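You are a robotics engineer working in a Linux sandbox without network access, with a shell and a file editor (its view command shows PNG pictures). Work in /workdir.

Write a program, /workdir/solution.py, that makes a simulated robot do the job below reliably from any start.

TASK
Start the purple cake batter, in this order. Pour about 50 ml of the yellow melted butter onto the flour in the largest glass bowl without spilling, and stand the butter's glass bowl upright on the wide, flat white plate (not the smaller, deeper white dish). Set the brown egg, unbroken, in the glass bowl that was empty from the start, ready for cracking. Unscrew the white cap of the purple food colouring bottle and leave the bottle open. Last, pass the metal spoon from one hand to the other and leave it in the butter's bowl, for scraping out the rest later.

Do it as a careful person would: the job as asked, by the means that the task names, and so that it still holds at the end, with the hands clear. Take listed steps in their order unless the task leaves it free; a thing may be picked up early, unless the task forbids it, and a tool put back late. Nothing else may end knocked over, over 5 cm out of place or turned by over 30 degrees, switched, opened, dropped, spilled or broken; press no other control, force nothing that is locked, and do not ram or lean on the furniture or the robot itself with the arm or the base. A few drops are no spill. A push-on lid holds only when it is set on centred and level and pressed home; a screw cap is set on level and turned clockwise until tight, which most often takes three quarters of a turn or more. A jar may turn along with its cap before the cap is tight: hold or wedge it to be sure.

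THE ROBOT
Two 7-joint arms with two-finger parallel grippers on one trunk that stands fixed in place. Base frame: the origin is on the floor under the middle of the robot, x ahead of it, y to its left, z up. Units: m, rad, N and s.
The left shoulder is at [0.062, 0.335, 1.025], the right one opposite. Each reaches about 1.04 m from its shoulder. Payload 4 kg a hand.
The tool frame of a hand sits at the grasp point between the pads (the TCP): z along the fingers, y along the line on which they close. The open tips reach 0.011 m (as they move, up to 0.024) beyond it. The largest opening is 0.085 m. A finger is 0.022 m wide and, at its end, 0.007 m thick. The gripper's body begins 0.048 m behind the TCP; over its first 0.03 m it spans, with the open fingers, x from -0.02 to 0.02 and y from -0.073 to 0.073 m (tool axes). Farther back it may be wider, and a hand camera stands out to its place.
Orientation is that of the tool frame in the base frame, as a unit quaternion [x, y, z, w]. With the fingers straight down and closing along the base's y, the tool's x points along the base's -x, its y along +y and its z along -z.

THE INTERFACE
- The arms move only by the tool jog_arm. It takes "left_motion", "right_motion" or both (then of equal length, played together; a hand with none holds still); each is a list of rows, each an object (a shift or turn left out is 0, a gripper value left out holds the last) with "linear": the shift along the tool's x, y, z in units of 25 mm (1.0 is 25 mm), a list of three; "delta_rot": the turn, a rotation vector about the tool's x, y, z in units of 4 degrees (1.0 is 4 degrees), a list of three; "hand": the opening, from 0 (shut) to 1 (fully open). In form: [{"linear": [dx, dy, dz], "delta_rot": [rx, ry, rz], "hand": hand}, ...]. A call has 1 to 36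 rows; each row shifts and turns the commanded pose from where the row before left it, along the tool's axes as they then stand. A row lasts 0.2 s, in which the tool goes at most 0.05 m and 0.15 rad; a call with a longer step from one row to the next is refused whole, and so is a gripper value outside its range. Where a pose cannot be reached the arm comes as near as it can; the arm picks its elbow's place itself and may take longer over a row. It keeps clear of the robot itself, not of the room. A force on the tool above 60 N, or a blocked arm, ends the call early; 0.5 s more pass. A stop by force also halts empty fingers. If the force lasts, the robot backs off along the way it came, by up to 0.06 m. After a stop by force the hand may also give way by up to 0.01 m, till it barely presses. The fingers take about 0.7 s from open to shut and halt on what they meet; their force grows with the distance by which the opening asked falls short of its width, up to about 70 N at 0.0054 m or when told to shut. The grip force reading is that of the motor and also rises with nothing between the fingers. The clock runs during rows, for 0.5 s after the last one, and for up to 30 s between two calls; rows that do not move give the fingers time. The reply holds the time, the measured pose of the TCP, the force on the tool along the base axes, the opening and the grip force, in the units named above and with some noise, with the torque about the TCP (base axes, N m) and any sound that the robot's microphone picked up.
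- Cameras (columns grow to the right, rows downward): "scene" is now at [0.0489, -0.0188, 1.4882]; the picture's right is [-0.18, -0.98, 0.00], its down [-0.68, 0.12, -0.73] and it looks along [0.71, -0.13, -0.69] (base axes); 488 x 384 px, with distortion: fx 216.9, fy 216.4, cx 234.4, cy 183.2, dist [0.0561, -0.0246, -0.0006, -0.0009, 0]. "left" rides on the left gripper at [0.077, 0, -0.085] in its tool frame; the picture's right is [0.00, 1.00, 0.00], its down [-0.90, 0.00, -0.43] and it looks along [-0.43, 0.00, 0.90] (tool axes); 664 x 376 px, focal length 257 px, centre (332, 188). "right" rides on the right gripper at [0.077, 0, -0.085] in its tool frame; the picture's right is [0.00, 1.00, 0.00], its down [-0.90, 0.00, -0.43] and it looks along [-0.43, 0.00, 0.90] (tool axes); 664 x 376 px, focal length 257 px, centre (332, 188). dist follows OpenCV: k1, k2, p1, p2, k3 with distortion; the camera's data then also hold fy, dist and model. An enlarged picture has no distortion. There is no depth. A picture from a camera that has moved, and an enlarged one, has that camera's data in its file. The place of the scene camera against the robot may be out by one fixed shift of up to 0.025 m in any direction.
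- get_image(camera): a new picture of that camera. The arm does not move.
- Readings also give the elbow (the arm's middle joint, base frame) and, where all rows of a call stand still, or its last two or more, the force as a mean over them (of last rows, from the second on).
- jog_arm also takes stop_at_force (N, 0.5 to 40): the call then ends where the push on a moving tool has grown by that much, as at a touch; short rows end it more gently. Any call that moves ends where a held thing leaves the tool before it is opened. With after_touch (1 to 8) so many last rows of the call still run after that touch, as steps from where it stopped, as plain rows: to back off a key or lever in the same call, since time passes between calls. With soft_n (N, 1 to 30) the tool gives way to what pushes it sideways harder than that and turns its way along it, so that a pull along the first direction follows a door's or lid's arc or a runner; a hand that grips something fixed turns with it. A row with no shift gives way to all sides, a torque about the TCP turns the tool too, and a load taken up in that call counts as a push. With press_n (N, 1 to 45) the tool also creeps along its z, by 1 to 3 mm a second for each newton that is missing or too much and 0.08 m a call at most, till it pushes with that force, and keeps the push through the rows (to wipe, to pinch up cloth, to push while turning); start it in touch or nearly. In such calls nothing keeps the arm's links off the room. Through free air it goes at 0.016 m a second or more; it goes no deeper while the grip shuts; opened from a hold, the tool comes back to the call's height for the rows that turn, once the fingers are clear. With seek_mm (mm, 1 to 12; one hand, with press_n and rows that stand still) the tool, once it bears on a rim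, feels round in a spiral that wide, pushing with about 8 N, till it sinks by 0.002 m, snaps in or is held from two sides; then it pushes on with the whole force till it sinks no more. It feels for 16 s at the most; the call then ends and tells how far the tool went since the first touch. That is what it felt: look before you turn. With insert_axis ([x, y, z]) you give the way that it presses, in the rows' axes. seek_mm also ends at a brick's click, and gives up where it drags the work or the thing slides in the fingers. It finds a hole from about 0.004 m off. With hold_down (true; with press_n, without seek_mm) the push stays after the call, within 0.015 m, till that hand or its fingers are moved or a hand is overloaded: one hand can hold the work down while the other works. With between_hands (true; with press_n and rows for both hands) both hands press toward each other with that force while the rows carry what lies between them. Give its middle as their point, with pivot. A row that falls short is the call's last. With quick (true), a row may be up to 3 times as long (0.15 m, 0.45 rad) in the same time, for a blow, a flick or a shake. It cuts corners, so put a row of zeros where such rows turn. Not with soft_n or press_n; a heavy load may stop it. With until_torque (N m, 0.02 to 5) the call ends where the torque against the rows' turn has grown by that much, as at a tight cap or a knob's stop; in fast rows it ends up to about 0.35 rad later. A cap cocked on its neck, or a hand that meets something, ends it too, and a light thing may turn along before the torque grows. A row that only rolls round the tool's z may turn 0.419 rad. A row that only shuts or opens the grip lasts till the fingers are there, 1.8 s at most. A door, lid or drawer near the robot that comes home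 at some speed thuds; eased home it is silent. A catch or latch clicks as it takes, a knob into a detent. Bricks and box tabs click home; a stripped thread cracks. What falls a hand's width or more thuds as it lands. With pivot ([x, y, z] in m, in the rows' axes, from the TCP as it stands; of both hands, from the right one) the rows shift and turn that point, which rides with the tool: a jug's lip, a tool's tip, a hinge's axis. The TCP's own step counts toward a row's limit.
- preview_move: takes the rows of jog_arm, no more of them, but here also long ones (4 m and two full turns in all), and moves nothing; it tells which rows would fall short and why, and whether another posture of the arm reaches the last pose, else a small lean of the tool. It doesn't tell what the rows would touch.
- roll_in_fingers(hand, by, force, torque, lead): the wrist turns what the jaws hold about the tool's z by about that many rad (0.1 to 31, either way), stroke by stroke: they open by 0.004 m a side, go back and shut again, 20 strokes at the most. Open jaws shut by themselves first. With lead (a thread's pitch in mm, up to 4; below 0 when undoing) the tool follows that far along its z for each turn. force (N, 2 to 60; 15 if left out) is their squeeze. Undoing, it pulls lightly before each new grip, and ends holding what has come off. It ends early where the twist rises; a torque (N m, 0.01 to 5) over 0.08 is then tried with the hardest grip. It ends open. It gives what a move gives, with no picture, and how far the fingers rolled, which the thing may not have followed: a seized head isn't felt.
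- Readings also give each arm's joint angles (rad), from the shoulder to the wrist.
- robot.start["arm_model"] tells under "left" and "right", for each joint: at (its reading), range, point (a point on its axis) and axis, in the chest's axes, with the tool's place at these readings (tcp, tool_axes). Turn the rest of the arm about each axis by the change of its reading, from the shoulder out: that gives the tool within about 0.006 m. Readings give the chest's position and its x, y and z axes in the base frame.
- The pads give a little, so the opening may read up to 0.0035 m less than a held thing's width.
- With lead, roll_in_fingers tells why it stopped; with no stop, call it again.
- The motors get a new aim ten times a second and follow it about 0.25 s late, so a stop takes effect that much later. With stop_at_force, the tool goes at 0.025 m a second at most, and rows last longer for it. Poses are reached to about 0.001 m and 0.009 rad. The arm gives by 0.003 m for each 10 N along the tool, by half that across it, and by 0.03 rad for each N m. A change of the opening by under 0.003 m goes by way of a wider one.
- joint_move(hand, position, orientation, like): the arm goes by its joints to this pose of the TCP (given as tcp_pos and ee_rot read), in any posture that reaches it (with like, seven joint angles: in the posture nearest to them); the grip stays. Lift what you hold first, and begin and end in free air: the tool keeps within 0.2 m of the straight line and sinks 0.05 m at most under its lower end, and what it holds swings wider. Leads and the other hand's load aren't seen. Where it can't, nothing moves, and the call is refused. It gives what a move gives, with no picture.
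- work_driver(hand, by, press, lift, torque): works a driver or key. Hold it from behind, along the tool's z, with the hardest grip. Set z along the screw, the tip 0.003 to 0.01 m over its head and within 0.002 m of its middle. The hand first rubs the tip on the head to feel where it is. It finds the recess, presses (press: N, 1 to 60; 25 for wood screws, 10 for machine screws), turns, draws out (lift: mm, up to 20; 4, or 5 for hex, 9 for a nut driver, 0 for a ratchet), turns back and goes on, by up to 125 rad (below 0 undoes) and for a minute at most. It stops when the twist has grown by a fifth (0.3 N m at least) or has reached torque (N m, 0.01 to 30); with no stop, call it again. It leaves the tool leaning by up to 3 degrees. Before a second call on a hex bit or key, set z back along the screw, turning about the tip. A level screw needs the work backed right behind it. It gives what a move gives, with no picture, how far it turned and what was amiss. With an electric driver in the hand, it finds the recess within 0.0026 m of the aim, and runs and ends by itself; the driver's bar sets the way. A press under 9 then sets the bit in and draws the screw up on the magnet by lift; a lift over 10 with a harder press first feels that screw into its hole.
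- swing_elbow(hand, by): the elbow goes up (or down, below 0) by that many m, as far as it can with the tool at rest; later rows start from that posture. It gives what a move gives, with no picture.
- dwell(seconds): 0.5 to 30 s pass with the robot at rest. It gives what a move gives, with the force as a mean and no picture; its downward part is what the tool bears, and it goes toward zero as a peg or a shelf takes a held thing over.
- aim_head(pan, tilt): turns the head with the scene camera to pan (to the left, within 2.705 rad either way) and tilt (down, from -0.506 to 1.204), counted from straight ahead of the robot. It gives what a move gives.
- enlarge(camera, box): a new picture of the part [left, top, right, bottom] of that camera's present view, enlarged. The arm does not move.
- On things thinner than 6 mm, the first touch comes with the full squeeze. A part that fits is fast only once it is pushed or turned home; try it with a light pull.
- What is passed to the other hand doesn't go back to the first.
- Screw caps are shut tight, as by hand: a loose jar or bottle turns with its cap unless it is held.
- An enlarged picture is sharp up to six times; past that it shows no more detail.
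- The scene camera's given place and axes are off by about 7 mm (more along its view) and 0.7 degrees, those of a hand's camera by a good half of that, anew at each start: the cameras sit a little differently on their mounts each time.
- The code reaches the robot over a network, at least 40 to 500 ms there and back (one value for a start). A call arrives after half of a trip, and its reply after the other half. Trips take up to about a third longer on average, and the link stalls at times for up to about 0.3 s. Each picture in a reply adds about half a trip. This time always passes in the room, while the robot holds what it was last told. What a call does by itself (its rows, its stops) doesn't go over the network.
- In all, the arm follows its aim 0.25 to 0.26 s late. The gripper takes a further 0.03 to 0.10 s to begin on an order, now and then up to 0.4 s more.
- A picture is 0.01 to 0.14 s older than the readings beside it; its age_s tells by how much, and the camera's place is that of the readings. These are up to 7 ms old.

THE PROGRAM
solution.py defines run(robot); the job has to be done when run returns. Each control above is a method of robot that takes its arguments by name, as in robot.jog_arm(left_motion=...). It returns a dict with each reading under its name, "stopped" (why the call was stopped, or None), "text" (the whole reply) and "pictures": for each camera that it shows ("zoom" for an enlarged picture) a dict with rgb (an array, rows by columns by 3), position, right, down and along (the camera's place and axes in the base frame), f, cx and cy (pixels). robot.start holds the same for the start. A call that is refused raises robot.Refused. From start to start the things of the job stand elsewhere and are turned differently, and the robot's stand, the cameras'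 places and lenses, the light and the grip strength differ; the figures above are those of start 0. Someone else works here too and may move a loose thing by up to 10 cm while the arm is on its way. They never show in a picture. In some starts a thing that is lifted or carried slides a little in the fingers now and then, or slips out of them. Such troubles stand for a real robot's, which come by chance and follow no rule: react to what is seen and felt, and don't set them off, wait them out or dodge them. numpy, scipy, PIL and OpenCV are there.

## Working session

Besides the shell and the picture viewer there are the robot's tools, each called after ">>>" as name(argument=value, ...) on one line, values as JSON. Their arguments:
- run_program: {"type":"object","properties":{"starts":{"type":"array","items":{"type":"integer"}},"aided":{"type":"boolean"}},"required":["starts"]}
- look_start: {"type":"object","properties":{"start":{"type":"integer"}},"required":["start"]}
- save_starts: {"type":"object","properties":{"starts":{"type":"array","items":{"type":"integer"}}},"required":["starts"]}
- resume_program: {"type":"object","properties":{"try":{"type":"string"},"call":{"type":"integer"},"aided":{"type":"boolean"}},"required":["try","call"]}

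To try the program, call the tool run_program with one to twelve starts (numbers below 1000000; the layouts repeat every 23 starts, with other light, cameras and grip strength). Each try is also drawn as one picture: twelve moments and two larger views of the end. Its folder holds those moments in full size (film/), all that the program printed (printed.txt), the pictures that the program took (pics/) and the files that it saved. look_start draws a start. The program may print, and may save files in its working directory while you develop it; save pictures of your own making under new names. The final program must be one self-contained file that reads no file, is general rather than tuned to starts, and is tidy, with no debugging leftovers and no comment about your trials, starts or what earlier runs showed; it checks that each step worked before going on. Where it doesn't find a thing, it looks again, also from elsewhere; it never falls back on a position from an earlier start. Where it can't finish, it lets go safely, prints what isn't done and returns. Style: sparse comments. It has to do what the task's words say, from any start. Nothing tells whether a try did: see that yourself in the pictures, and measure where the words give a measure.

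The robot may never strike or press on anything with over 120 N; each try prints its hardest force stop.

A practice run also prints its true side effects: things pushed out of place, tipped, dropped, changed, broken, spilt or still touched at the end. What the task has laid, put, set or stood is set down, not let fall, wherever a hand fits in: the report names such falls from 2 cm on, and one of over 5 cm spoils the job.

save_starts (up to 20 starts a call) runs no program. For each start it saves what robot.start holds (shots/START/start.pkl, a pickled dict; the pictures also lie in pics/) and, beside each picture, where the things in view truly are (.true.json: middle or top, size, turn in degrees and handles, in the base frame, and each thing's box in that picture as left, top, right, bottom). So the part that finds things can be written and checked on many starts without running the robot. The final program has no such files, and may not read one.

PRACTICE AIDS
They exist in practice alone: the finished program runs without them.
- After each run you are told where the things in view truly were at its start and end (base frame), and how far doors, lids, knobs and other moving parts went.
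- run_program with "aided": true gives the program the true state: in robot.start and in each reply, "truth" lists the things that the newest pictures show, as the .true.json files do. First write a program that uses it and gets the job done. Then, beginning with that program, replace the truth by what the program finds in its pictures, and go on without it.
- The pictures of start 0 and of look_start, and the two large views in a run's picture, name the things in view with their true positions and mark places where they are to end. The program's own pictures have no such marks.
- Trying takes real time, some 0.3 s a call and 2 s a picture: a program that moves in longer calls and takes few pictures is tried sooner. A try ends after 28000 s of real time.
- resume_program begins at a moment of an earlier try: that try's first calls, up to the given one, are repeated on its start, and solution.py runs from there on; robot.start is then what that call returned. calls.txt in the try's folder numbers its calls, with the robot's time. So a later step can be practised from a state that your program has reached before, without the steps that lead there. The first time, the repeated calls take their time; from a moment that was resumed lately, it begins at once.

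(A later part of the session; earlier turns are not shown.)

```bash
sed -n 621,1200p /workdir/solution.py
```

```text
    return np.vstack([ring(height - 0.005, radius - 0.003, 0.007), ring(0.6 * height, 0.93 * radius - 0.01, 0.013),
                      ring(0.3 * height, 0.78 * radius - 0.011, 0.014), ring(0.013, 0.3 * radius, 0.014)])


SOLIDS = {
    **{name: bowl_spheres(*rim) for name, rim in RIMS.items()},
    "plate": np.vstack([ring(0.008, 0.091, 0.012), ring(-0.013, 0.066, 0.024), ring(-0.02, 0.028, 0.03)]),
    "egg": beads(-0.004 * Z, 0.009 * Z, 0.023, 2),
    "bottle": beads(0.014 * Z, 0.085 * Z, 0.018, 7),
    "cap": beads(0.008 * Z, 0.008 * Z, 0.014, 1),
    "spoon": np.array([[x, 0, z - 0.002, max(y, 0.007)] for x, y, z in spoon_edge(np.linspace(-0.09, 0.085, 18))]),
}


def region(near, span):
    return WORKTOP if near is None else (near[:2], span)


def within(point, near):
    centre, span = region(near, 0.2)
    return bool(np.all(np.abs(point[:2] - centre) < span))


def best_of(found, least):
    """The (score, pose) with the highest score, if that is high enough."""
    return max((f for f in found if f[0] > least), key=lambda f: f[0], default=None)


def seen_values(view, image, points):
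    pixels = view.project(points)
    return view.read(image, pixels)[view.shows(pixels)]


def looks_like(view, name, rim, expected):
    """Whether the table shows through the glass, and the butter where it should."""
    radius, height = RIMS[name]
    if name == "mixing":
        points = circle(rim, 0.88 * radius)
    else:
        points = np.vstack([circle(rim - (height - 0.012) * Z, r, count=30) for r in (0.01, 0.02, 0.03)])
    red, plain = seen_values(view, view.red, points), seen_values(view, view.plain, points)
    if len(red) < 15:
        return expected and name != "mixing"
    return np.percentile(plain, 30) < 0.6 or name == "butter" and np.percentile(red, 25) < -0.04


def find_rim(view, name, floor, near=None, slack=0.014):
    """The centre of a glass bowl's rim and the pixels on it."""
    radius, height = RIMS[name]
    dark = view.smooth[0]
    width = 2 * int(min(0.003 / view.pixel_size(at_height(region(near, 0)[0], floor)), 15) + 1.5) + 1
    bright = cv2.morphologyEx(dark, cv2.MORPH_CLOSE, np.ones((width, width), np.uint8))
    lines = np.minimum((bright - dark) / (bright + 25), 0.2)
    found = []
    for level in floor + height + np.linspace(-0.7 * slack, 0.7 * slack, 3):
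        plan = Plan(view, level, *region(near, radius + 0.16))
        flat = plan.read(lines)
        on_rim = plan.mean(flat, radius - 0.0025, radius + 0.0025, 0.4)
        score = on_rim - plan.mean(flat, radius + 0.007, radius + 0.011, 0.3)
        for guess in plan.best(score, 3, 0.01):
            centre, pixels = fit_rim(view, lambda x: (x, radius, Z), guess, (0.008, 0.004, 0.003))
            level_fits = abs(centre[2] - floor - height) < slack + 0.004
            if len(pixels) > 50 and level_fits and looks_like(view, name, centre, near is not None):
                found.append((centre, pixels))
    return max(found, key=lambda f: len(f[1]), default=None)


def find_bowl(view, name, floor_at, near):
    """The pose of an upright bowl's foot; floor_at tells the height that it stands on at a place."""
    radius, height = RIMS[name]
    found = find_rim(view, name, floor_at(region(near, 0)[0]), near)
    if found is None:
        return None
    centre, pixels = found
    floor = floor_at(centre)
    fit = least_squares(lambda x: circle_misses(view, pixels, at_height(x, floor + height), radius), centre[:2])
    return len(pixels), upright(fit.x, floor)


def find_plate(view, table, near):
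    plan = Plan(view, table + PLATE_HEIGHT, *region(near, 0.28))
    flat = plan.read(view.plain)
    white = flat * (plan.read(view.smooth[1]) > 0.55 * view.table_colour[1]) * (np.abs(plan.read(view.red)) < 0.16)
    score = plan.mean(white, 0.075, 0.094, 0.4) - plan.mean(flat, 0.105, 0.115, 0.35)
    found = []
    for guess in plan.best(score, 3, 0.3):
        def edge(x, by=0.0):
            return view.project(circle(at_height(x, guess[2]), PLATE_RADIUS + by, count=60))

        x, support = fit_outline(view, view.plain, 0.15, lambda x: [edge(x)], guess[:2], guess, (0.01, 0.005))
        inner, outer = edge(x, -0.005), edge(x, 0.005)
        seen = view.shows(inner) & view.shows(outer)
        falls = np.sum((view.read(view.plain, inner) - view.read(view.plain, outer) > 0.25) & seen)
        if falls > 0.6 * max(seen.sum(), 24):
            found.append((falls / len(inner) + support, upright(x, table)))
    return best_of(found, 0.75)


def blobs(mask, least):
    count, _, stats, centres = cv2.connectedComponentsWithStats(mask.astype(np.uint8))
    return [(centres[k], stats[k, cv2.CC_STAT_AREA]) for k in range(1, count) if stats[k, cv2.CC_STAT_AREA] >= least]


def egg_pose(x, floor):
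    """An egg that stands (x, y) or lies (x, y, heading)."""
    if len(x) == 2:
        return upright(x, floor + EGG_LENGTH / 2 - 0.002)
    return Pose(at_height(x, floor + EGG_WIDTH / 2), axes(heading(x[2]), Z))


def find_egg(view, floor_at, near):
    brown = (view.red > 0.13) & (view.smooth[2] < 1.1 * view.smooth[1]) & (view.smooth[0] > 45)
    found = []
    for pixel, size in blobs(ndimage.binary_opening(brown, iterations=2), 40):
        guess = view.on_plane(pixel, (floor_at(WORKTOP[0]) + 0.025) * Z)[0]
        if not (within(guess, near) and 0.3 < size / abs(area(hull(view.project(EGG + guess)))) < 1.7):
            continue
        floor = floor_at(guess)
        stood = near is None or near[2] > floor + 0.024
        doubt = 0.08 if angle_between(view.camera.p - guess, Z) < deg(24) else 0.3
        for start in [guess[:2]] + [[*guess[:2], a] for a in np.arange(4) * np.pi / 2]:
            x, support = fit_outline(view, np.minimum(view.red, 0.3), 0.04,
                                     lambda x: [hull(view.project(egg_pose(x, floor).apply(EGG)))],
                                     start, guess, (0.008, 0.004, 0.003))
            as_before = (len(x) == 2) == stood
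            found.append((support + doubt * (as_before and support > 0.55), egg_pose(x, floor)))
            if as_before and support > 0.85:
                break
    return best_of(found, 0.55)


def find_bottle(view, table, near, capped):
    """The pose of the purple bottle's foot."""
    parts = [BOTTLE, CAP + CAP_FOOT * Z] if capped else [BOTTLE]
    mask = ndimage.binary_opening(view.purple)
    darkness = np.clip(1 - view.smooth[1] / view.table_colour[1], 0, 1).astype(np.float32)
    purple = darkness * ndimage.binary_dilation(mask, iterations=4)
    standing_out = 0.6 * view.plain + 0.4 * purple
    shifts = np.column_stack([np.mgrid[-0.036:0.037:0.003, -0.036:0.037:0.003].reshape(2, -1).T, np.zeros(25 * 25)])

    def covered(image, feet, points):
        pixels = view.project(feet[:, None] + points * [0.85, 0.85, 1])
        return np.mean(np.where(view.shows(pixels), view.read(image, pixels), 0.45), 1)

    found = []
    for pixel, size in blobs(mask, 25):
        guess = view.on_plane(pixel, (table + 0.058) * Z)[0]
        if not (within(guess, near) and 1.2e-4 < size * view.pixel_size(guess) ** 2 < 5e-3):
            continue
        feet = at_height(guess, table) + shifts
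        facing = OVER_LABEL[OVER_LABEL[:, :2] @ (view.camera.p - guess)[:2] > 0]
        foot = feet[np.argmax(covered(purple, feet, facing) + covered(standing_out, feet, np.vstack(parts)[::3]))]
        x, support = fit_outline(view, standing_out, 0.1,
                                 lambda x: [hull(view.project(part + at_height(x, table))) for part in parts],
                                 foot[:2], guess, (0.005, 0.003, 0.002))
        found.append((support, upright(x, table)))
    return best_of(found, 0.35)


def whiteness(view, foot):
    """How much of a cap standing on this point shows white."""
    colours = seen_values(view, view.rgb, foot + CAP * [0.5, 0.5, 0.6] + 0.004 * Z)
    white = (colours.min(1) > 0.72 * colours[:, ::2].max(1)) & (colours[:, 1] > 0.45 * view.table_colour[1])
    return white.mean() if len(white) > 20 else np.nan


def find_spoon(view, table, near):
    """The pose of the lying spoon: its middle on the table, x toward its scoop."""
    plan = Plan(view, table + 0.011, *region(near, 0.26))
    flat = plan.read(view.plain)
    angles = np.arange(180) * 2 * np.pi / 180
    turns = np.array([turn(a * Z) for a in angles])
    line = spoon_edge(np.linspace(-0.085, 0.015, 20)) * [1, 0, 1] - [SPOON_SCOOP, 0, 0.011]
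    guesses = []
    for scoop in plan.best(plan.mean(flat, 0, 0.014) - plan.mean(flat, 0.036, 0.044, 0.4), 10, 0.15):
        pixels = [view.project(scoop + np.einsum("aij,nj->ani", turns, line + side * Y)) for side in (0, -0.011, 0.011)]
        middle, left, right = (view.read(view.plain, p) for p in pixels)
        score = np.mean(np.clip(middle - np.maximum(left, right), 0, 0.5) * view.shows(pixels[0]), 1)
        angle = angles[score.argmax()]
        guesses.append((score.max(), [*(scoop - SPOON_SCOOP * heading(angle))[:2], angle]))
    found = []
    for score, guess in sorted(guesses, key=lambda g: -g[0])[:3]:
        if score > 0.06:
            x, support = fit_outline(view, view.plain, 0.1,
                                     lambda x: [view.project(upright(x, table, x[2]).apply(SPOON))],
                                     guess, at_height(guess, table), (0.005, 0.004, 0.003))
            found.append((support, upright(x, table, x[2])))
    return best_of(found, 0.5)


def match_spoon(view, guess, frame, spans):
    """The spoon near a guess, shifted along the frame's x and z and turned about its y by up to these spans."""
    edge = spoon_edge(np.linspace(-0.088, 0.09, 30))
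    inner, outer = (np.vstack([edge + by * Y, (edge + by * Y) * [1, -1, 1]]) for by in (-0.0022, 0.0022))
    points = (frame.inverse() @ guess).apply(np.vstack([inner, outer]))
    coarse, fine = (0.003, 0.003, 0.03), (0.001, 0.001, 0.008)
    best = np.zeros(3)
    for reach, step in ((spans, coarse), (coarse, fine)):
        xs, zs, angles = (b + np.arange(-r, r + s / 2, s) for b, r, s in zip(best, reach, step))
        shifts = np.array([[x, 0, z] for x in xs for z in zs])
        score = -1.0
        for angle in angles:
            pixels = view.project(frame.apply(points @ turn(angle * Y).T + shifts[:, None]))
            inside, outside = np.split(view.read(view.rgb, pixels), 2, 1)
            seen = np.logical_and(*np.split(view.shows(pixels), 2, 1))
            contrast = np.minimum(np.abs(inside - outside).max(-1) / (0.25 * view.table_colour[0]), 1)
            scores = (np.sum(contrast * seen, 1) + 0.3 * 10) / (seen.sum(1) + 10)
            if scores.max() > score:
                score, best = scores.max(), np.array([*shifts[scores.argmax(), ::2], angle])
    change = Pose(best[0] * X + best[1] * Z, turn(best[2] * Y))
    return best_of([(score, frame @ change @ frame.inverse() @ guess)], 0.55)


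def match_bowl(view, guess):
    """The butter's bowl near a guess, at any tilt; the farther from it, the better it has to fit."""
    radius, height = RIMS["butter"]

    def top(x):
        return guess @ Pose(height * Z + x[:3], turn([x[3], x[4], 0]))

    def rim(x):
        return top(x).p, radius, top(x).R[:, 2]

    unmoved = np.zeros(5)
    fits = [fit_rim(view, rim, unmoved, (*first, 0.003, 0.002)) for first in ([0.005], [0.02, 0.012, 0.006])]
    pixels = rim_points(view, *rim(unmoved), 0.002)
    if len(pixels):
        fits.append((unmoved, pixels[np.abs(circle_misses(view, pixels, *rim(unmoved))) < 0.0009]))
    return best_of([(len(pixels) - min(1500 * norm(x[:3]), 12), top(x) @ Pose(-height * Z, np.eye(3)))
                    for x, pixels in fits if len(pixels) > 40], 0)


def gauge_butter(view, bowl):
    """The ml of butter in its level bowl, from the width of the surface; None where that does not show."""
    rim = bowl.apply(RIMS["butter"][1] * Z)

    def surface(x, wider=0.0):
        return rim + x * [1, 1, -1], np.interp(x[2], DEPTHS, RADII) + wider

    def contrast(x):
        inner, outer = (view.project(circle(*surface(x, wider))) for wider in (-0.0012, 0.0012))
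        return np.mean(np.clip(view.read(view.red, outer) - view.read(view.red, inner), 0, 0.08) * view.shows(outer))

    x = max(np.outer(np.arange(0.02, DEPTHS[-1], 0.0003), Z), key=contrast)
    scale = view.pixel_size(surface(x)[0])
    for reach in (0.004, 0.002):
        outline = view.project(circle(*surface(x)))
        pixels = edge_points(view, -view.red, 0.025, outline, reach / scale, max(0.0004 / scale, 1))
        if len(pixels) < 30:
            return None
        fit = least_squares(lambda v: circle_misses(view, pixels, *surface(v)), x, loss="cauchy", f_scale=reach / 8)
        x = fit.x
    return butter_under(x[2]) if np.sum(np.abs(fit.fun) < 0.0005) > 30 else None


def butter_under(depth, tilt=0.0):
    """The ml that the bowl holds up to a surface that lies this far under its lip, at this tilt."""
    depths = np.linspace(0, DEPTHS[-1], 400)
    radii = np.interp(depths, DEPTHS, RADII)
    reach = np.clip((RADII[0] - (depths * np.cos(tilt) - depth) / max(np.sin(tilt), 1e-9)) / radii, -1, 1)
    return float(np.mean(radii ** 2 * (np.arccos(reach) - reach * np.sqrt(1 - reach ** 2))) * DEPTHS[-1] * 1e6)


def tilt_that_leaves(ml):
    tilts = deg(np.arange(80, 5, -1.0))
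    return float(np.interp(ml, [butter_under(0, tilt) for tilt in tilts], tilts))


def calibrate(sightings):
    """The table's height and each camera's offset, from (view, bowl, centre, pixels) of rims seen from all sides."""
    cameras = sorted({view.name for view, *_ in sightings})
    bowls = sorted({bowl for _, bowl, *_ in sightings})
    places = [np.mean([c[:2] for _, b, c, _ in sightings if b == bowl], 0) for bowl in bowls]
    spread = np.concatenate([[0.02] * 3 + [0.012] * 3 if c == "scene" else [0.004] * 3 + [0.007] * 3 for c in cameras])

    def unpack(x):
        mounts = {c: Pose(m[:3], turn(m[3:])) for c, m in zip(cameras, x[1:1 + len(spread)].reshape(-1, 6))}
        return x[0], mounts, dict(zip(bowls, x[1 + len(spread):].reshape(-1, 2)))

    def misses(x):
        height, mounts, centres = unpack(x)
        found = []
        for view, bowl, _, pixels in sightings:
            view.mount = mounts[view.name]
            radius, rise = RIMS[bowl]
            found.append(circle_misses(view, pixels[::2], at_height(centres[bowl], height + rise), radius) / 0.0006)
        return np.concatenate(found + [x[1:1 + len(spread)] / spread, [(height - TABLE_HEIGHT) / 0.0002]])

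    start = np.concatenate([[TABLE_HEIGHT], 0 * spread, *places])
    return unpack(least_squares(misses, start, loss="soft_l1", x_scale="jac", max_nfev=60).x)[:2]


# ---------------------------------------------------------------- keeping track of the things

class Bench:
    """Where the things are, and how to look for them."""

    def __init__(self, rig):
        self.rig = rig
        self.table = TABLE_HEIGHT
        self.mounts = {}
        self.at = {}
        self.held = {}
        self.shown_by = {}
        self.capped = True
        self.clutter = np.zeros((0, 4))
        self.edge = None
        self.overview = None

    def pose(self, name):
        if name in self.held:
            hand, grip = self.held[name]
            return self.rig.pose(hand) @ grip
        return self.at[name]

    def settle(self, name, pose):
        if name in self.held:
            hand = self.held[name][0]
            self.held[name] = (hand, self.rig.pose(hand).inverse() @ pose)
        else:
            self.at[name] = pose

    def load(self, hand):
        return next((name for name, (holder, _) in self.held.items() if holder == hand), None)

    def tool_for(self, name, pose):
        """The pose of the hand that brings its load to this pose."""
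        return pose @ self.held[name][1].inverse()

    def pick_up(self, hand, name):
        self.held[name] = (hand, self.rig.pose(hand).inverse() @ self.pose(name))
        self.at.pop(name, None)

    def put_down(self, name):
        self.at[name] = self.pose(name)
        del self.held[name]

    def put_on_table(self, name):
        self.put_down(name)
        self.at[name] = upright(self.at[name].p, self.table)

    def solids(self, but=()):
        return [self.pose(name).place(SOLIDS[name]) for name in (*self.at, *self.held) if name not in but]

    def arm(self, hand):
        rig = self.rig
        links = rig.chain[hand].links(rig.joints(hand))
        return np.vstack([rig.pose(hand).place(hand_spheres(rig.opening(hand))), links])

    def stands_in(self, point, name, radius):
        return name in self.at and norm((point[:2] - self.at[name].p[:2])) < radius

    def floor_at(self, point):
        if self.stands_in(point, "plate", 0.06):
            return self.table + PLATE_FLOOR
        return self.table

    def view(self, camera, showing=None, point=None, half=None):
        """A new picture, with the robot and its loads masked; with a point, enlarged to that much (m) round it."""
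        loads = [self.pose(name).place(SOLIDS[name]) for name in self.held if name != showing]
        hiding = np.vstack([self.arm(hand) for hand in HANDS] + loads)
        mount = self.mounts.get(camera)
        if camera == "scene" and point is not None and self.overview is not None:
            whole = self.overview
            whole.mount = mount or whole.mount
        else:
            whole = View(self.rig.call("get_image", camera=camera)["pictures"][camera], mount, camera, hiding)
        if camera == "scene":
            self.overview = whole
        if point is None:
            return whole
        reach = np.minimum(half / whole.pixel_size(point) * whole.size / whole.size[1], whole.size / 2)
        middle = np.clip(whole.project(point), reach, whole.size - reach)
        box = np.concatenate([middle - reach, middle + reach]).round().astype(int).tolist()
        return View(self.rig.call("enlarge", camera=camera, box=box)["pictures"]["zoom"], mount, camera, hiding)

    def scan(self):
        """The whole worktop, enlarged in three parts."""
        return [self.view("scene", point=np.array([0.55, y, self.table + 0.02]), half=0.27) for y in (0.33, 0, -0.33)]

    def sight(self, name, view, near):
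        """(score, pose) of a thing in one picture."""
        if name in self.held:
            if name == "spoon":
                return match_spoon(view, self.pose(name), self.rig.pose(self.held[name][0]), (0.024, 0.024, 0.6))
            return match_bowl(view, self.pose(name))
        if name in RIMS:
            return find_bowl(view, name, self.floor_at, near)
        if name == "egg":
            return find_egg(view, self.floor_at, near)
        if name == "bottle":
            return find_bottle(view, self.table, near, self.capped)
        return {"plate": find_plate, "spoon": find_spoon}[name](view, self.table, near)

    def note(self, name, views, near=None):
        """Takes a thing's pose from the picture that shows it best; tells whether any did."""
        sights = [(self.sight(name, view, near), view) for view in views]
        found = best_of([(*sight, view) for sight, view in sights if sight], 0)
        if not found:
            return False
        _, pose, self.shown_by[name] = found
        self.settle(name, pose)
        return True

    def locate(self, name, *cameras):
        """Looks for a thing round its last known place, with one camera after the other."""
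        if name not in self.at and name not in self.held:
            return False
        near = self.pose(name).p
        half = 0.13 if name in self.held else 0.2
        return any(self.note(name, [self.view(camera, name, near if camera == "scene" else None, half)], near)
                   for camera in cameras)

    def has_moved(self, name, distance, *cameras):
        """Whether a partly hidden thing is seen that far from its known pose; if not, that pose stays."""
        known = self.pose(name)
        if self.locate(name, *cameras) and known.gap(self.pose(name))[0] > distance:
            return True
        self.settle(name, known)
        return False

    def map_table(self, views):
        """The table's outline, and the other things on it as low obstacles."""
        cell = 8
        bare = seen = 0
        for view in views:
            known = np.vstack([view.spheres, *self.solids()]) + [0, 0, 0, 0.006]
            plan = Plan(View(view.picture, view.mount, view.name, known), self.table + 0.01, WORKTOP[0], (0.48, 0.8))
            wood = (plan.read(view.plain) < 0.55) & (np.abs(plan.read(view.red)) < 0.08)
            bare, seen = np.maximum(bare, wood * plan.seen), np.maximum(seen, plan.seen)
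        bare, seen = (ndimage.uniform_filter(share.astype(float), cell)[::cell, ::cell] for share in (bare, seen))
        points = plan.points[::cell, ::cell]
        self.edge = hull(points[ndimage.binary_opening(bare > 0.9, iterations=2)][:, :2])
        taken = points[seen - bare > 0.3]
        taken = taken[distance_outside(taken[:, :2], self.edge) < -0.01]
        self.clutter = np.column_stack([taken + 0.022 * Z, np.full(len(taken), 0.012)])


# ---------------------------------------------------------------- finding a way

def shortfall(room, wanted):
    return float(np.clip(1 - room / wanted, 0, 1.5)) ** 2


class Planner:
    """Chooses among poses and ways by the room that they leave, to the things and in the joints."""
    SWING_COST = 2.5
    PACES = {None: {}, "butter": dict(speed=0.11, spin=0.4, ease=3)}

    def __init__(self, rig, bench):
        self.rig, self.bench = rig, bench
        self.chance = np.random.default_rng(0)
        self.scatter = 0.0

    def rate(self, hand, q, poses, but=(), allowed=0):
        """How awkward a path is (inf where it cannot be done), and the joint angles at its end."""
        path = poses[:1] + (sample_path(poses, 0.015, 0.1) if len(poses) > 1 else [])
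        track = self.rig.chain[hand].track(q, path[:-1:2] + path[-1:])
        if not track:
            return np.inf, q
        cost, spare = self.room(hand, path, track, but)
        return np.inf if np.any(spare < allowed) else cost, track[-1]

    def room(self, hand, path, track, but=()):
        """The cost of a path, and what it has to spare in the joints, over the table, to the robot and the things."""
        bench, chain = self.bench, self.rig.chain[hand]
        margin = min(map(chain.margin, track))
        tool, load = hand_spheres(self.rig.opening(hand)), bench.load(hand)
        hands = np.vstack([pose.place(tool) for pose in path])
        carried = [(pose @ bench.held[load][1]).place(SOLIDS[load]) for pose in path if load]
        links = np.array([chain.links(q) for q in track[::-2]])
        moving = np.vstack([hands, *carried, *links])
        low = moving[moving[:, 2] - moving[:, 3] < bench.table + 0.14]
        gaps = [clearance(low, solid) for solid in bench.solids([*but, load])]
        to_robot = clearance(hands, TRUNK)
        if OTHER[hand] not in but:
            to_robot = min(to_robot, clearance(moving, bench.arm(OTHER[hand])))
        cost = 6 * sum(shortfall(gap, 0.025) for gap in gaps) + 3 * shortfall(to_robot, 0.035)
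        cost += 3 * shortfall(clearance(np.vstack(links[:, 3:]), TRUNK), 0.035)
        cost += min(shortfall(clearance(low, bench.clutter), 0.02), 2.5)
        cost += 5 * shortfall(margin, 0.4) + 0.7 * shortfall(min(abs(q[5]) for q in track), 0.35)
        height = np.min(hands[:, 2] - hands[:, 3]) - bench.table
        return cost, np.array([(margin - 0.02) / 10, height + 0.005, to_robot, *gaps]) - 0.001

    def own_cost(self, hand, poses, but=()):
        """The cost of a path from the posture that suits it best, and that posture."""
        rated = [(self.rate(hand, q, poses, but)[0], q) for q in self.rig.chain[hand].postures(poses[0])]
        return min(rated, key=lambda r: r[0], default=(np.inf, None))

    def routes(self, hand, goal):
        start = self.rig.pose(hand)
        yield (0.5 if start.p[2] < min(goal.p[2], self.bench.table + 0.16) - 0.01 else 0.0), [goal]
        for extra, rise, round_about in ((0.05, 0, False), (0.15, 0.035, False), (0.3, 0.08, False), (0.4, 0.03, True),
                                         (0.5, 0.14, False), (0.7, 0.12, True)):
            height = max(start.p[2], goal.p[2]) + rise
            up, over = self.aloft(hand, start, height), self.aloft(hand, goal, height)
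            middle = (up.p + over.p) / 2
            if not round_about:
                yield extra, [up, over, goal]
            elif self.bench.load(hand) not in ("butter", "bottle"):
                yield extra, [up, Pose(middle, downward(self.rig.away(hand, middle), 0.2)), over, goal]

    def aloft(self, hand, pose, height):
        """The pose raised to at least that height, and drawn in if the arm needs it."""
        chain = self.rig.chain[hand]
        reach = max(0.7, norm(chain.span(pose)))
        pose = pose.raised_to(max(pose.p[2], height))
        for _ in range(20):
            if norm(chain.span(pose)) > reach:
                pose = pose.shifted(-0.01 * heading(bearing(chain.span(pose))))
        return pose

    def choose(self, hand, options, but=()):
        """Of (preference, poses) options the best one: its poses, and a route to them or a posture to swing into."""
        rig = self.rig
        best, least = None, np.inf
        # From a tight place any way will do that makes it no tighter.
        allowed = np.minimum(0, self.room(hand, [rig.pose(hand)], [rig.joints(hand)])[1] - 0.002)
        options = [(preference + self.scatter * self.chance.random(), poses) for preference, poses in options]
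        rated = []
        for preference, poses in sorted(options, key=lambda o: o[0]):
            if len(rated) > 3 and preference > sorted(r[0] for r in rated)[3]:
                break
            own, posture = self.own_cost(hand, poses, but)
            rated.append((preference + own, preference, poses, posture))
        for bound, preference, poses, posture in sorted(rated, key=lambda r: r[0]):
            if bound + 0.3 >= least:
                break
            if not self.bench.load(hand) and bound + self.SWING_COST < least:
                best, least = (poses, None, posture), bound + self.SWING_COST
            for extra, route in self.routes(hand, poses[0]):
                if bound + extra >= least:
                    continue
                way, q = self.rate(hand, rig.joints(hand), [rig.pose(hand), *route], allowed=allowed)
                total = preference + extra + way + (self.rate(hand, q, poses, but)[0] if way < least else 0)
                if total < least:
                    best, least = (poses, route, None), total
        if best is None:
            raise Trouble(f"the {hand} hand finds no way")
        return best

    def go(self, hand, options, but=()):
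        """Brings the hand to the first pose of the best option; returns that option's poses."""
        rig = self.rig
        poses, route, posture = self.choose(hand, options, but)
        if route is None:
            height = self.bench.table + 0.25
            for _ in range(3):
                if rig.pose(hand).p[2] < height - 0.03 and rig.glide(hand, self.aloft(hand, rig.pose(hand), height)):
                    raise Trouble(f"the {hand} hand was stopped on its way up")
            rig.swing(hand, self.aloft(hand, poses[0], height), posture)
            route = poses[:1]
        rig.move(hand, *route, **self.PACES.get(self.bench.load(hand), dict(speed=0.14, ease=2)))
        return poses

    def park(self, hand):
        """Takes the hand out of the scene camera's view of the things; a load keeps its tilt."""
        side, tool, table = SIDE[hand], self.rig.pose(hand), self.bench.table
        if self.bench.load(hand):
            rests = [(abs(swing), Pose(np.array([0.42, 0.55 * side, table + 0.2]), turn(swing * Z) @ tool.R))
                     for swing in (0, -0.6, 0.6, -1.2, 1.2)]
        else:
            rests = [(0, Pose(np.array([0.4, 0.68 * side, table + 0.3]), downward(0.3 * side, 0.22)))]
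        shift, twist = tool.gap(rests[0][1])
        if shift > 0.02 or twist > 0.1:
            self.go(hand, [(cost, [rest]) for cost, rest in rests])


# ---------------------------------------------------------------- handling

def difference(a, b):
    return np.dot(a.gap(b), (1, 0.3))


def nearest(poses, pose):
    return min(poses, key=lambda other: difference(other, pose))


class Hands:
    """Finding, taking and setting down."""
```

```bash
sed -n 1201,1540p /workdir/solution.py
```

```text
    def __init__(self, robot):
        self.rig = Rig(robot)
        self.bench = Bench(self.rig)
        self.planner = Planner(self.rig, self.bench)

    def nearer(self, name):
        return "left" if self.bench.pose(name).p[1] > 0 else "right"

    def aim(self, hand, point, distance, roll=0.0):
        """Points the hand's camera at a point from above."""
        away = self.rig.away(hand, point)
        leans = [(abs(lean - 0.4), downward(away, lean) @ turn(roll * Z)) for lean in (0.1, 0.4, 0.6, 0.8)]
        self.planner.go(hand, [(cost, [Pose(point, R).backed(distance)]) for cost, R in leans])

    def find(self, name, *cameras):
        """Looks for a thing where it was, then with the arms out of the way, then from elsewhere."""
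        bench = self.bench
        if bench.locate(name, *cameras):
            return
        if name not in bench.held:
            for hand in HANDS:
                self.planner.park(hand)
            if bench.locate(name, "scene") or bench.note(name, bench.scan()):
                return
            if any(self.search(hand, name) for hand in HANDS if not bench.load(hand)):
                return
        raise Trouble(f"the {name} is not to be seen")

    def search(self, hand, name):
        """Looks over the hand's half of the table with its camera."""
        bench = self.bench
        for x, y in ((0.45, 0.1), (0.7, 0.1), (0.7, 0.4), (0.45, 0.45)):
            self.aim(hand, np.array([x, y * SIDE[hand], bench.table]), 0.28)
            found = bench.note(name, [bench.view(hand)])
            if found:
                break
        self.planner.park(hand)
        return found

    def survey(self):
        """Measures the cameras' offsets on the bowls' rims, then finds all things."""
        rig, bench = self.rig, self.bench

        def rims(views, slack, near=None):
            found = [(view, name, find_rim(view, name, bench.table, near and near[name], slack))
                     for view in views for name in near or RIMS]
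            return [(view, name, *rim) for view, name, rim in found if rim]

        def places(sightings):
            return {name: centre for _, name, centre, _ in sorted(sightings, key=lambda s: len(s[3]))}

        for hand in HANDS:
            self.planner.park(hand)
        rig.call("aim_head", pan=0, tilt=0.85)
        before = places(rims(bench.scan(), 0.04))
        for _ in range(3):
            if not before:
                raise Trouble("no bowl is to be seen")
            sightings = []
            for hand in HANDS:
                target = max(before.values(), key=lambda p: SIDE[hand] * p[1])
                for distance, roll in ((0.3, 0), (0.15, 1.3), (0.19, -1.3)):
                    self.aim(hand, at_height(target, bench.table + 0.06), distance, roll)
                    sightings += rims([bench.view(hand)], 0.016, before)
                self.planner.park(hand)
            views = bench.scan()
            sightings += rims(views, 0.04)
            after = places(s for s in sightings if s[0].name == "scene")
            still = {name for name in after if name in before and norm((after[name] - before[name])[:2]) < 0.012}
            before = after
            if len(still) == len(after):
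                break
        sightings = [s for s in sightings if s[1] in still and norm((s[2] - after[s[1]])[:2]) < 0.08]
        bench.table, bench.mounts = calibrate(sightings)
        views = [View(view.picture, bench.mounts.get("scene"), view.name, view.spheres) for view in views]
        for name in ("plate", *RIMS, "egg", "bottle", "spoon"):
            if not bench.note(name, views):
                self.find(name)
        bench.map_table(views)

    def home_in(self, hand, name, grasps, grasp, camera, hover):
        """Corrects the approach in two looks; returns the grasp, or None where the thing is gone from it."""
        for distance in (hover, 0.06):
            seen = self.bench.locate(name, camera, "scene")
            planned, grasp = grasp, nearest([g for _, g in grasps(self.bench.pose(name))], grasp)
            shift, twist = planned.gap(grasp)
            if not seen or shift > 0.025 or twist > 0.3:
                return None
            self.rig.move(hand, grasp.backed(distance), grasp.backed(0.06), speed=0.1)
        return grasp

    def reach_for(self, hand, name, grasps, width, camera=None, hover=0.12):
        """Brings the open fingers round a thing, wherever it is moved; grasps(pose) gives (preference, tool pose)."""
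        rig, bench = self.rig, self.bench
        camera = camera or hand
        blocked, doubted = [], []
        rig.grip(hand, width)
        for attempt in range(5):
            self.find(name, *((camera, "scene") if attempt else ("scene", camera)))
            options = [(cost + 2 * sum(norm(grasp.p - p) < 0.012 for p in blocked), [grasp.backed(hover), grasp])
                       for cost, grasp in grasps(bench.pose(name))]
            start, grasp = self.planner.go(hand, options, [name])
            grasp = self.home_in(hand, name, grasps, grasp, camera, hover)
            place = bench.pose(name).p
            if grasp and rig.feel(hand, grasp, 4, speed=0.025):
                blocked.append(grasp.p)
            elif grasp:
                # The fingers now hide much of the thing, so one doubt about each place is enough.
                if any(norm(place - p) < 0.004 for p in doubted) or not bench.has_moved(name, 0.007, camera, "scene"):
                    return
                doubted.append(place)
            tool = rig.pose(hand)
            rig.move(hand, tool.backed(max(0, (tool.p - start.p) @ start.R[:, 2])), speed=0.1)
        raise Trouble(f"the {name} could not be reached")

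    def close_on(self, hand, name, width=0.0):
        self.rig.pinch(hand, width)
        if not self.rig.gripping(hand):
            raise Trouble(f"the {hand} hand missed the {name}")

    def lift(self, hand, name, height):
        self.bench.pick_up(hand, name)
        self.rig.move(hand, self.rig.pose(hand).shifted(height * Z), speed=0.08, ease=2)
        self.check_grip(hand)

    def check_grip(self, hand):
        if not self.rig.gripping(hand):
            raise Trouble(f"the {self.bench.load(hand)} slipped out")

    def check_load(self, hand):
        """Makes sure that the hand still holds its thing, and sees how, where that matters."""
        name = self.bench.load(hand)
        self.check_grip(hand)
        self.bench.locate(name, *{"butter": (hand, hand), "spoon": ("scene", hand)}.get(name, ()))

    def bring_over(self, hand, target, options, cameras):
        """Carries the load to the best of options(), following the target when it is moved; returns that option."""
        bench = self.bench
        bench.locate(target, "scene")
        for attempt in range(4):
            before = bench.pose(target)
            chosen = self.planner.go(hand, options(), [target, "plate"])
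            self.check_load(hand)
            seen = bench.locate(target, *cameras)
            if (seen or attempt > 1) and before.gap(bench.pose(target))[0] < 0.025:
                return chosen
            if not seen:
                self.find(target)
        raise Trouble(f"the {target} does not stay in its place")

    def set_down(self, hand, target, places, rise, width):
        """Lowers the held thing by touch and lets go; places() gives (preference, its pose) on or in the target."""
        rig, bench = self.rig, self.bench
        name = bench.load(hand)

        def options():
            tools = [(cost, bench.tool_for(name, place)) for cost, place in places()]
            return [(cost, [tool.shifted(rise * Z), tool.shifted(0.012 * Z)]) for cost, tool in tools]

        for attempt in range(4):
            if target:
                self.bring_over(hand, target, options, (hand, "scene"))
            else:
                self.planner.go(hand, options())
                self.check_load(hand)
            above = nearest([poses[0] for _, poses in options()], rig.pose(hand))
            shift, twist = above.gap(rig.pose(hand))
            if shift > 0.03:
                continue
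            if shift > 0.002 or twist > 0.02:
                rig.move(hand, above, speed=0.06, spin=0.3)
            down = above.shifted(-rise * Z)
            touched = (rig.feel(hand, down.shifted(0.012 * Z), 2, speed=0.025)
                       or rig.feel(hand, down.shifted(-0.03 * Z), 2, speed=0.009))
            self.check_grip(hand)
            missed = target and attempt < 2 and bench.has_moved(target, 0.015, "scene", hand)
            if touched and not missed and rig.pose(hand).p[2] < down.p[2] + 0.025:
                self.let_go(hand, width)
                return
            rig.move(hand, above, speed=0.06)
        raise Trouble(f"the {name} could not be set down")

    def let_go(self, hand, width, back=0.08):
        rig, name = self.rig, self.bench.load(hand)
        if name:
            self.bench.put_down(name)
        rig.grip(hand, width)
        rig.glide(hand, rig.pose(hand).backed(back), speed=0.08)

    def free_spots(self, name, near, room):
        """(preference, point) on bare table round a point."""
        bench = self.bench
        others = np.vstack([bench.clutter, *bench.solids([name])])
        spots = []
        for distance in (0, 0.07, 0.1, 0.14, 0.19, 0.25, 0.32):
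            for point in circle(at_height(near, bench.table), distance, count=int(120 * distance) + 1):
                free = clearance(np.array([[*point + 0.01 * Z, 0]]), others)
                if free > room and distance_outside(point[None, :2], bench.edge)[0] < -room:
                    spots.append((4 * distance + shortfall(free, room + 0.06) * 4, point))
        return spots


# ---------------------------------------------------------------- the job

TRIES = 4
POUR_ML = 50
HEAD_TILT = deg(3)
THREAD_PITCH = 0.003
UPRIGHT_REACH = 0.645
EASY_SPAN = 0.7
SPOON_SLOPE = deg(30)


class Job(Hands):

    def __init__(self, robot):
        super().__init__(robot)
        self.butter_at_first = 0
        self.bowl_home = self.bottle_home = self.turner = self.taker = None
        self.retries = 0

    # The butter

    def hold_bowl(self):
        """Pinches the rim at its side, with the pads flat on the wall and the lean that suits the pour."""
        rig, bench = self.rig, self.bench
        if "butter" in bench.held:
            return bench.held["butter"][0]
        hand = self.nearer("butter")
        radius, height = RIMS["butter"]

        def pinch(bowl, yaw, side, lean):
            rim = bowl.p + (height + 0.002) * Z + radius * heading(yaw + side * np.pi / 2)
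            return Pose(rim, turn(-side * deg(14) * heading(yaw)) @ downward(yaw, lean))

        def pour_cost(lean):
            grip = pinch(upright(0 * Z, 0), 0, SIDE[hand], lean).inverse()
            ways = self.pour_ways(hand, grip, deg(20), deg(60))
            return min(10, *(cost + self.planner.own_cost(hand, poses, ["butter"])[0] for cost, poses in ways))

        leans = [(pour_cost(lean) + lean, lean) for lean in deg([15, 23, 31, 38])]

        def grasps(bowl):
            for swing, side, (cost, lean) in itertools.product(np.arange(-1.2, 1.3, 0.3), (1, -1), leans):
                grasp = pinch(bowl, rig.away(hand, bowl.p) + swing, side, lean)
                stretch = norm(rig.chain[hand].span(grasp.shifted(0.1 * Z))) - EASY_SPAN
                yield cost + 0.5 * abs(swing) + (side != SIDE[hand]) + 30 * max(stretch, 0), grasp

        self.reach_for(hand, "butter", grasps, 0.035)
        self.close_on(hand, "butter")
        standing = gauge_butter(bench.shown_by["butter"], bench.pose("butter"))
        self.butter_at_first = max(self.butter_at_first, standing or 0)
        bench.locate("butter", hand)
        self.bowl_home = bench.pose("butter").p
        self.lift(hand, "butter", 0.05)
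        return hand

    def bowl_facing(self, point, yaw, grip=None):
        """The level pose of the held bowl with its foot at this point and the hand's camera toward yaw."""
        grip = grip or self.bench.held["butter"][1]
        return upright(point, point[2], yaw - bearing(grip.R.T @ X))

    def butter_left(self, hand):
        """Holds the bowl level near the place that it came from, and reads the ml in it."""
        rig, bench = self.rig, self.bench

        def is_level():
            self.check_load(hand)
            return angle_between(bench.pose("butter").R[:, 2], Z) < deg(2.5)

        for attempt in range(5):
            if attempt or not is_level():
                inward = -heading(rig.away(hand, self.bowl_home))
                levels = [(abs(swing) + 8 * rise + 10 * nearer,
                           self.bowl_facing(self.bowl_home + rise * Z + nearer * inward, rig.yaw(hand) + swing))
                          for swing in (0.2 * attempt, -0.5, 0.5) for rise in (0.07, 0.11)
                          for nearer in (0, 0.07, 0.14)]
                self.planner.go(hand, [(cost, [bench.tool_for("butter", bowl)]) for cost, bowl in levels])
                if not is_level():
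                    continue
            rig.wait(1)
            bowl = bench.pose("butter")
            ml = gauge_butter(bench.view(hand, "butter", bowl.p + 0.015 * Z, 0.06), bowl)
            if ml is not None:
                return ml
        raise Trouble("the butter's level is not to be seen")

    def pour_ways(self, hand, grip, first, last):
        """(preference, tool poses) that tilt the bowl toward the hand, with its lip over the flour."""
        radius, height = RIMS["butter"]
        mixing = self.bench.pose("mixing").p

        def tilted(yaw, short, angle):
            under_lip = max(0.012, height * np.cos(angle) - 0.028 * np.sin(angle))
            lip = mixing + (RIMS["mixing"][1] + 0.02 + under_lip) * Z - short * heading(yaw)
            level = self.bowl_facing(lip + radius * heading(yaw) - height * Z, yaw, grip)
            return level.turned(-angle * heading(yaw + np.pi / 2), lip) @ grip.inverse()

        return [(0.4 * abs(swing + 0.2 * SIDE[hand]) + 25 * short,
                 [tilted(self.rig.away(hand, mixing) + swing, short, angle) for angle in np.linspace(first, last, 6)])
                for swing in np.arange(-0.9, 1, 0.3) for short in (0, 0.015, 0.03)]

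    def tip(self, hand, tilt, safe):
        """Tilts the bowl over the flour and back; up to the safe tilt nothing runs out."""
        rig = self.rig

        def ways():
            return self.pour_ways(hand, self.bench.held["butter"][1], safe, tilt)

        planned = self.bring_over(hand, "mixing", ways, ("scene", hand))
        path = min((poses for _, poses in ways()), key=lambda poses: difference(poses[-1], planned[-1]))
        try:
            rig.move(hand, *path, speed=0.05, spin=0.17)
            rig.wait(4)
        finally:
            rig.glide(hand, *path[::-1], speed=0.08, spin=0.35)
        rig.wait(0.7)

    def pour_butter(self):
        hand = self.hold_bowl()
        left = self.butter_left(hand)
        self.butter_at_first = max(self.butter_at_first, left)
        wanted = self.butter_at_first - POUR_ML
        tilt = tilt_that_leaves(wanted) + HEAD_TILT
        for _ in range(4):
            if left < wanted + 6:
                break
            self.tip(hand, tilt, tilt_that_leaves(left) - deg(17))
            left = self.butter_left(hand)
            tilt += tilt_that_leaves(wanted) - tilt_that_leaves(left)
        if left > wanted + 8:
            raise Trouble("too little butter has run out")
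        print(f"Poured about {self.butter_at_first - left:.0f} ml of butter.")

    def stand_bowl(self):
        bench = self.bench
        hand = self.hold_bowl()
        yaw = self.rig.yaw(hand)
```

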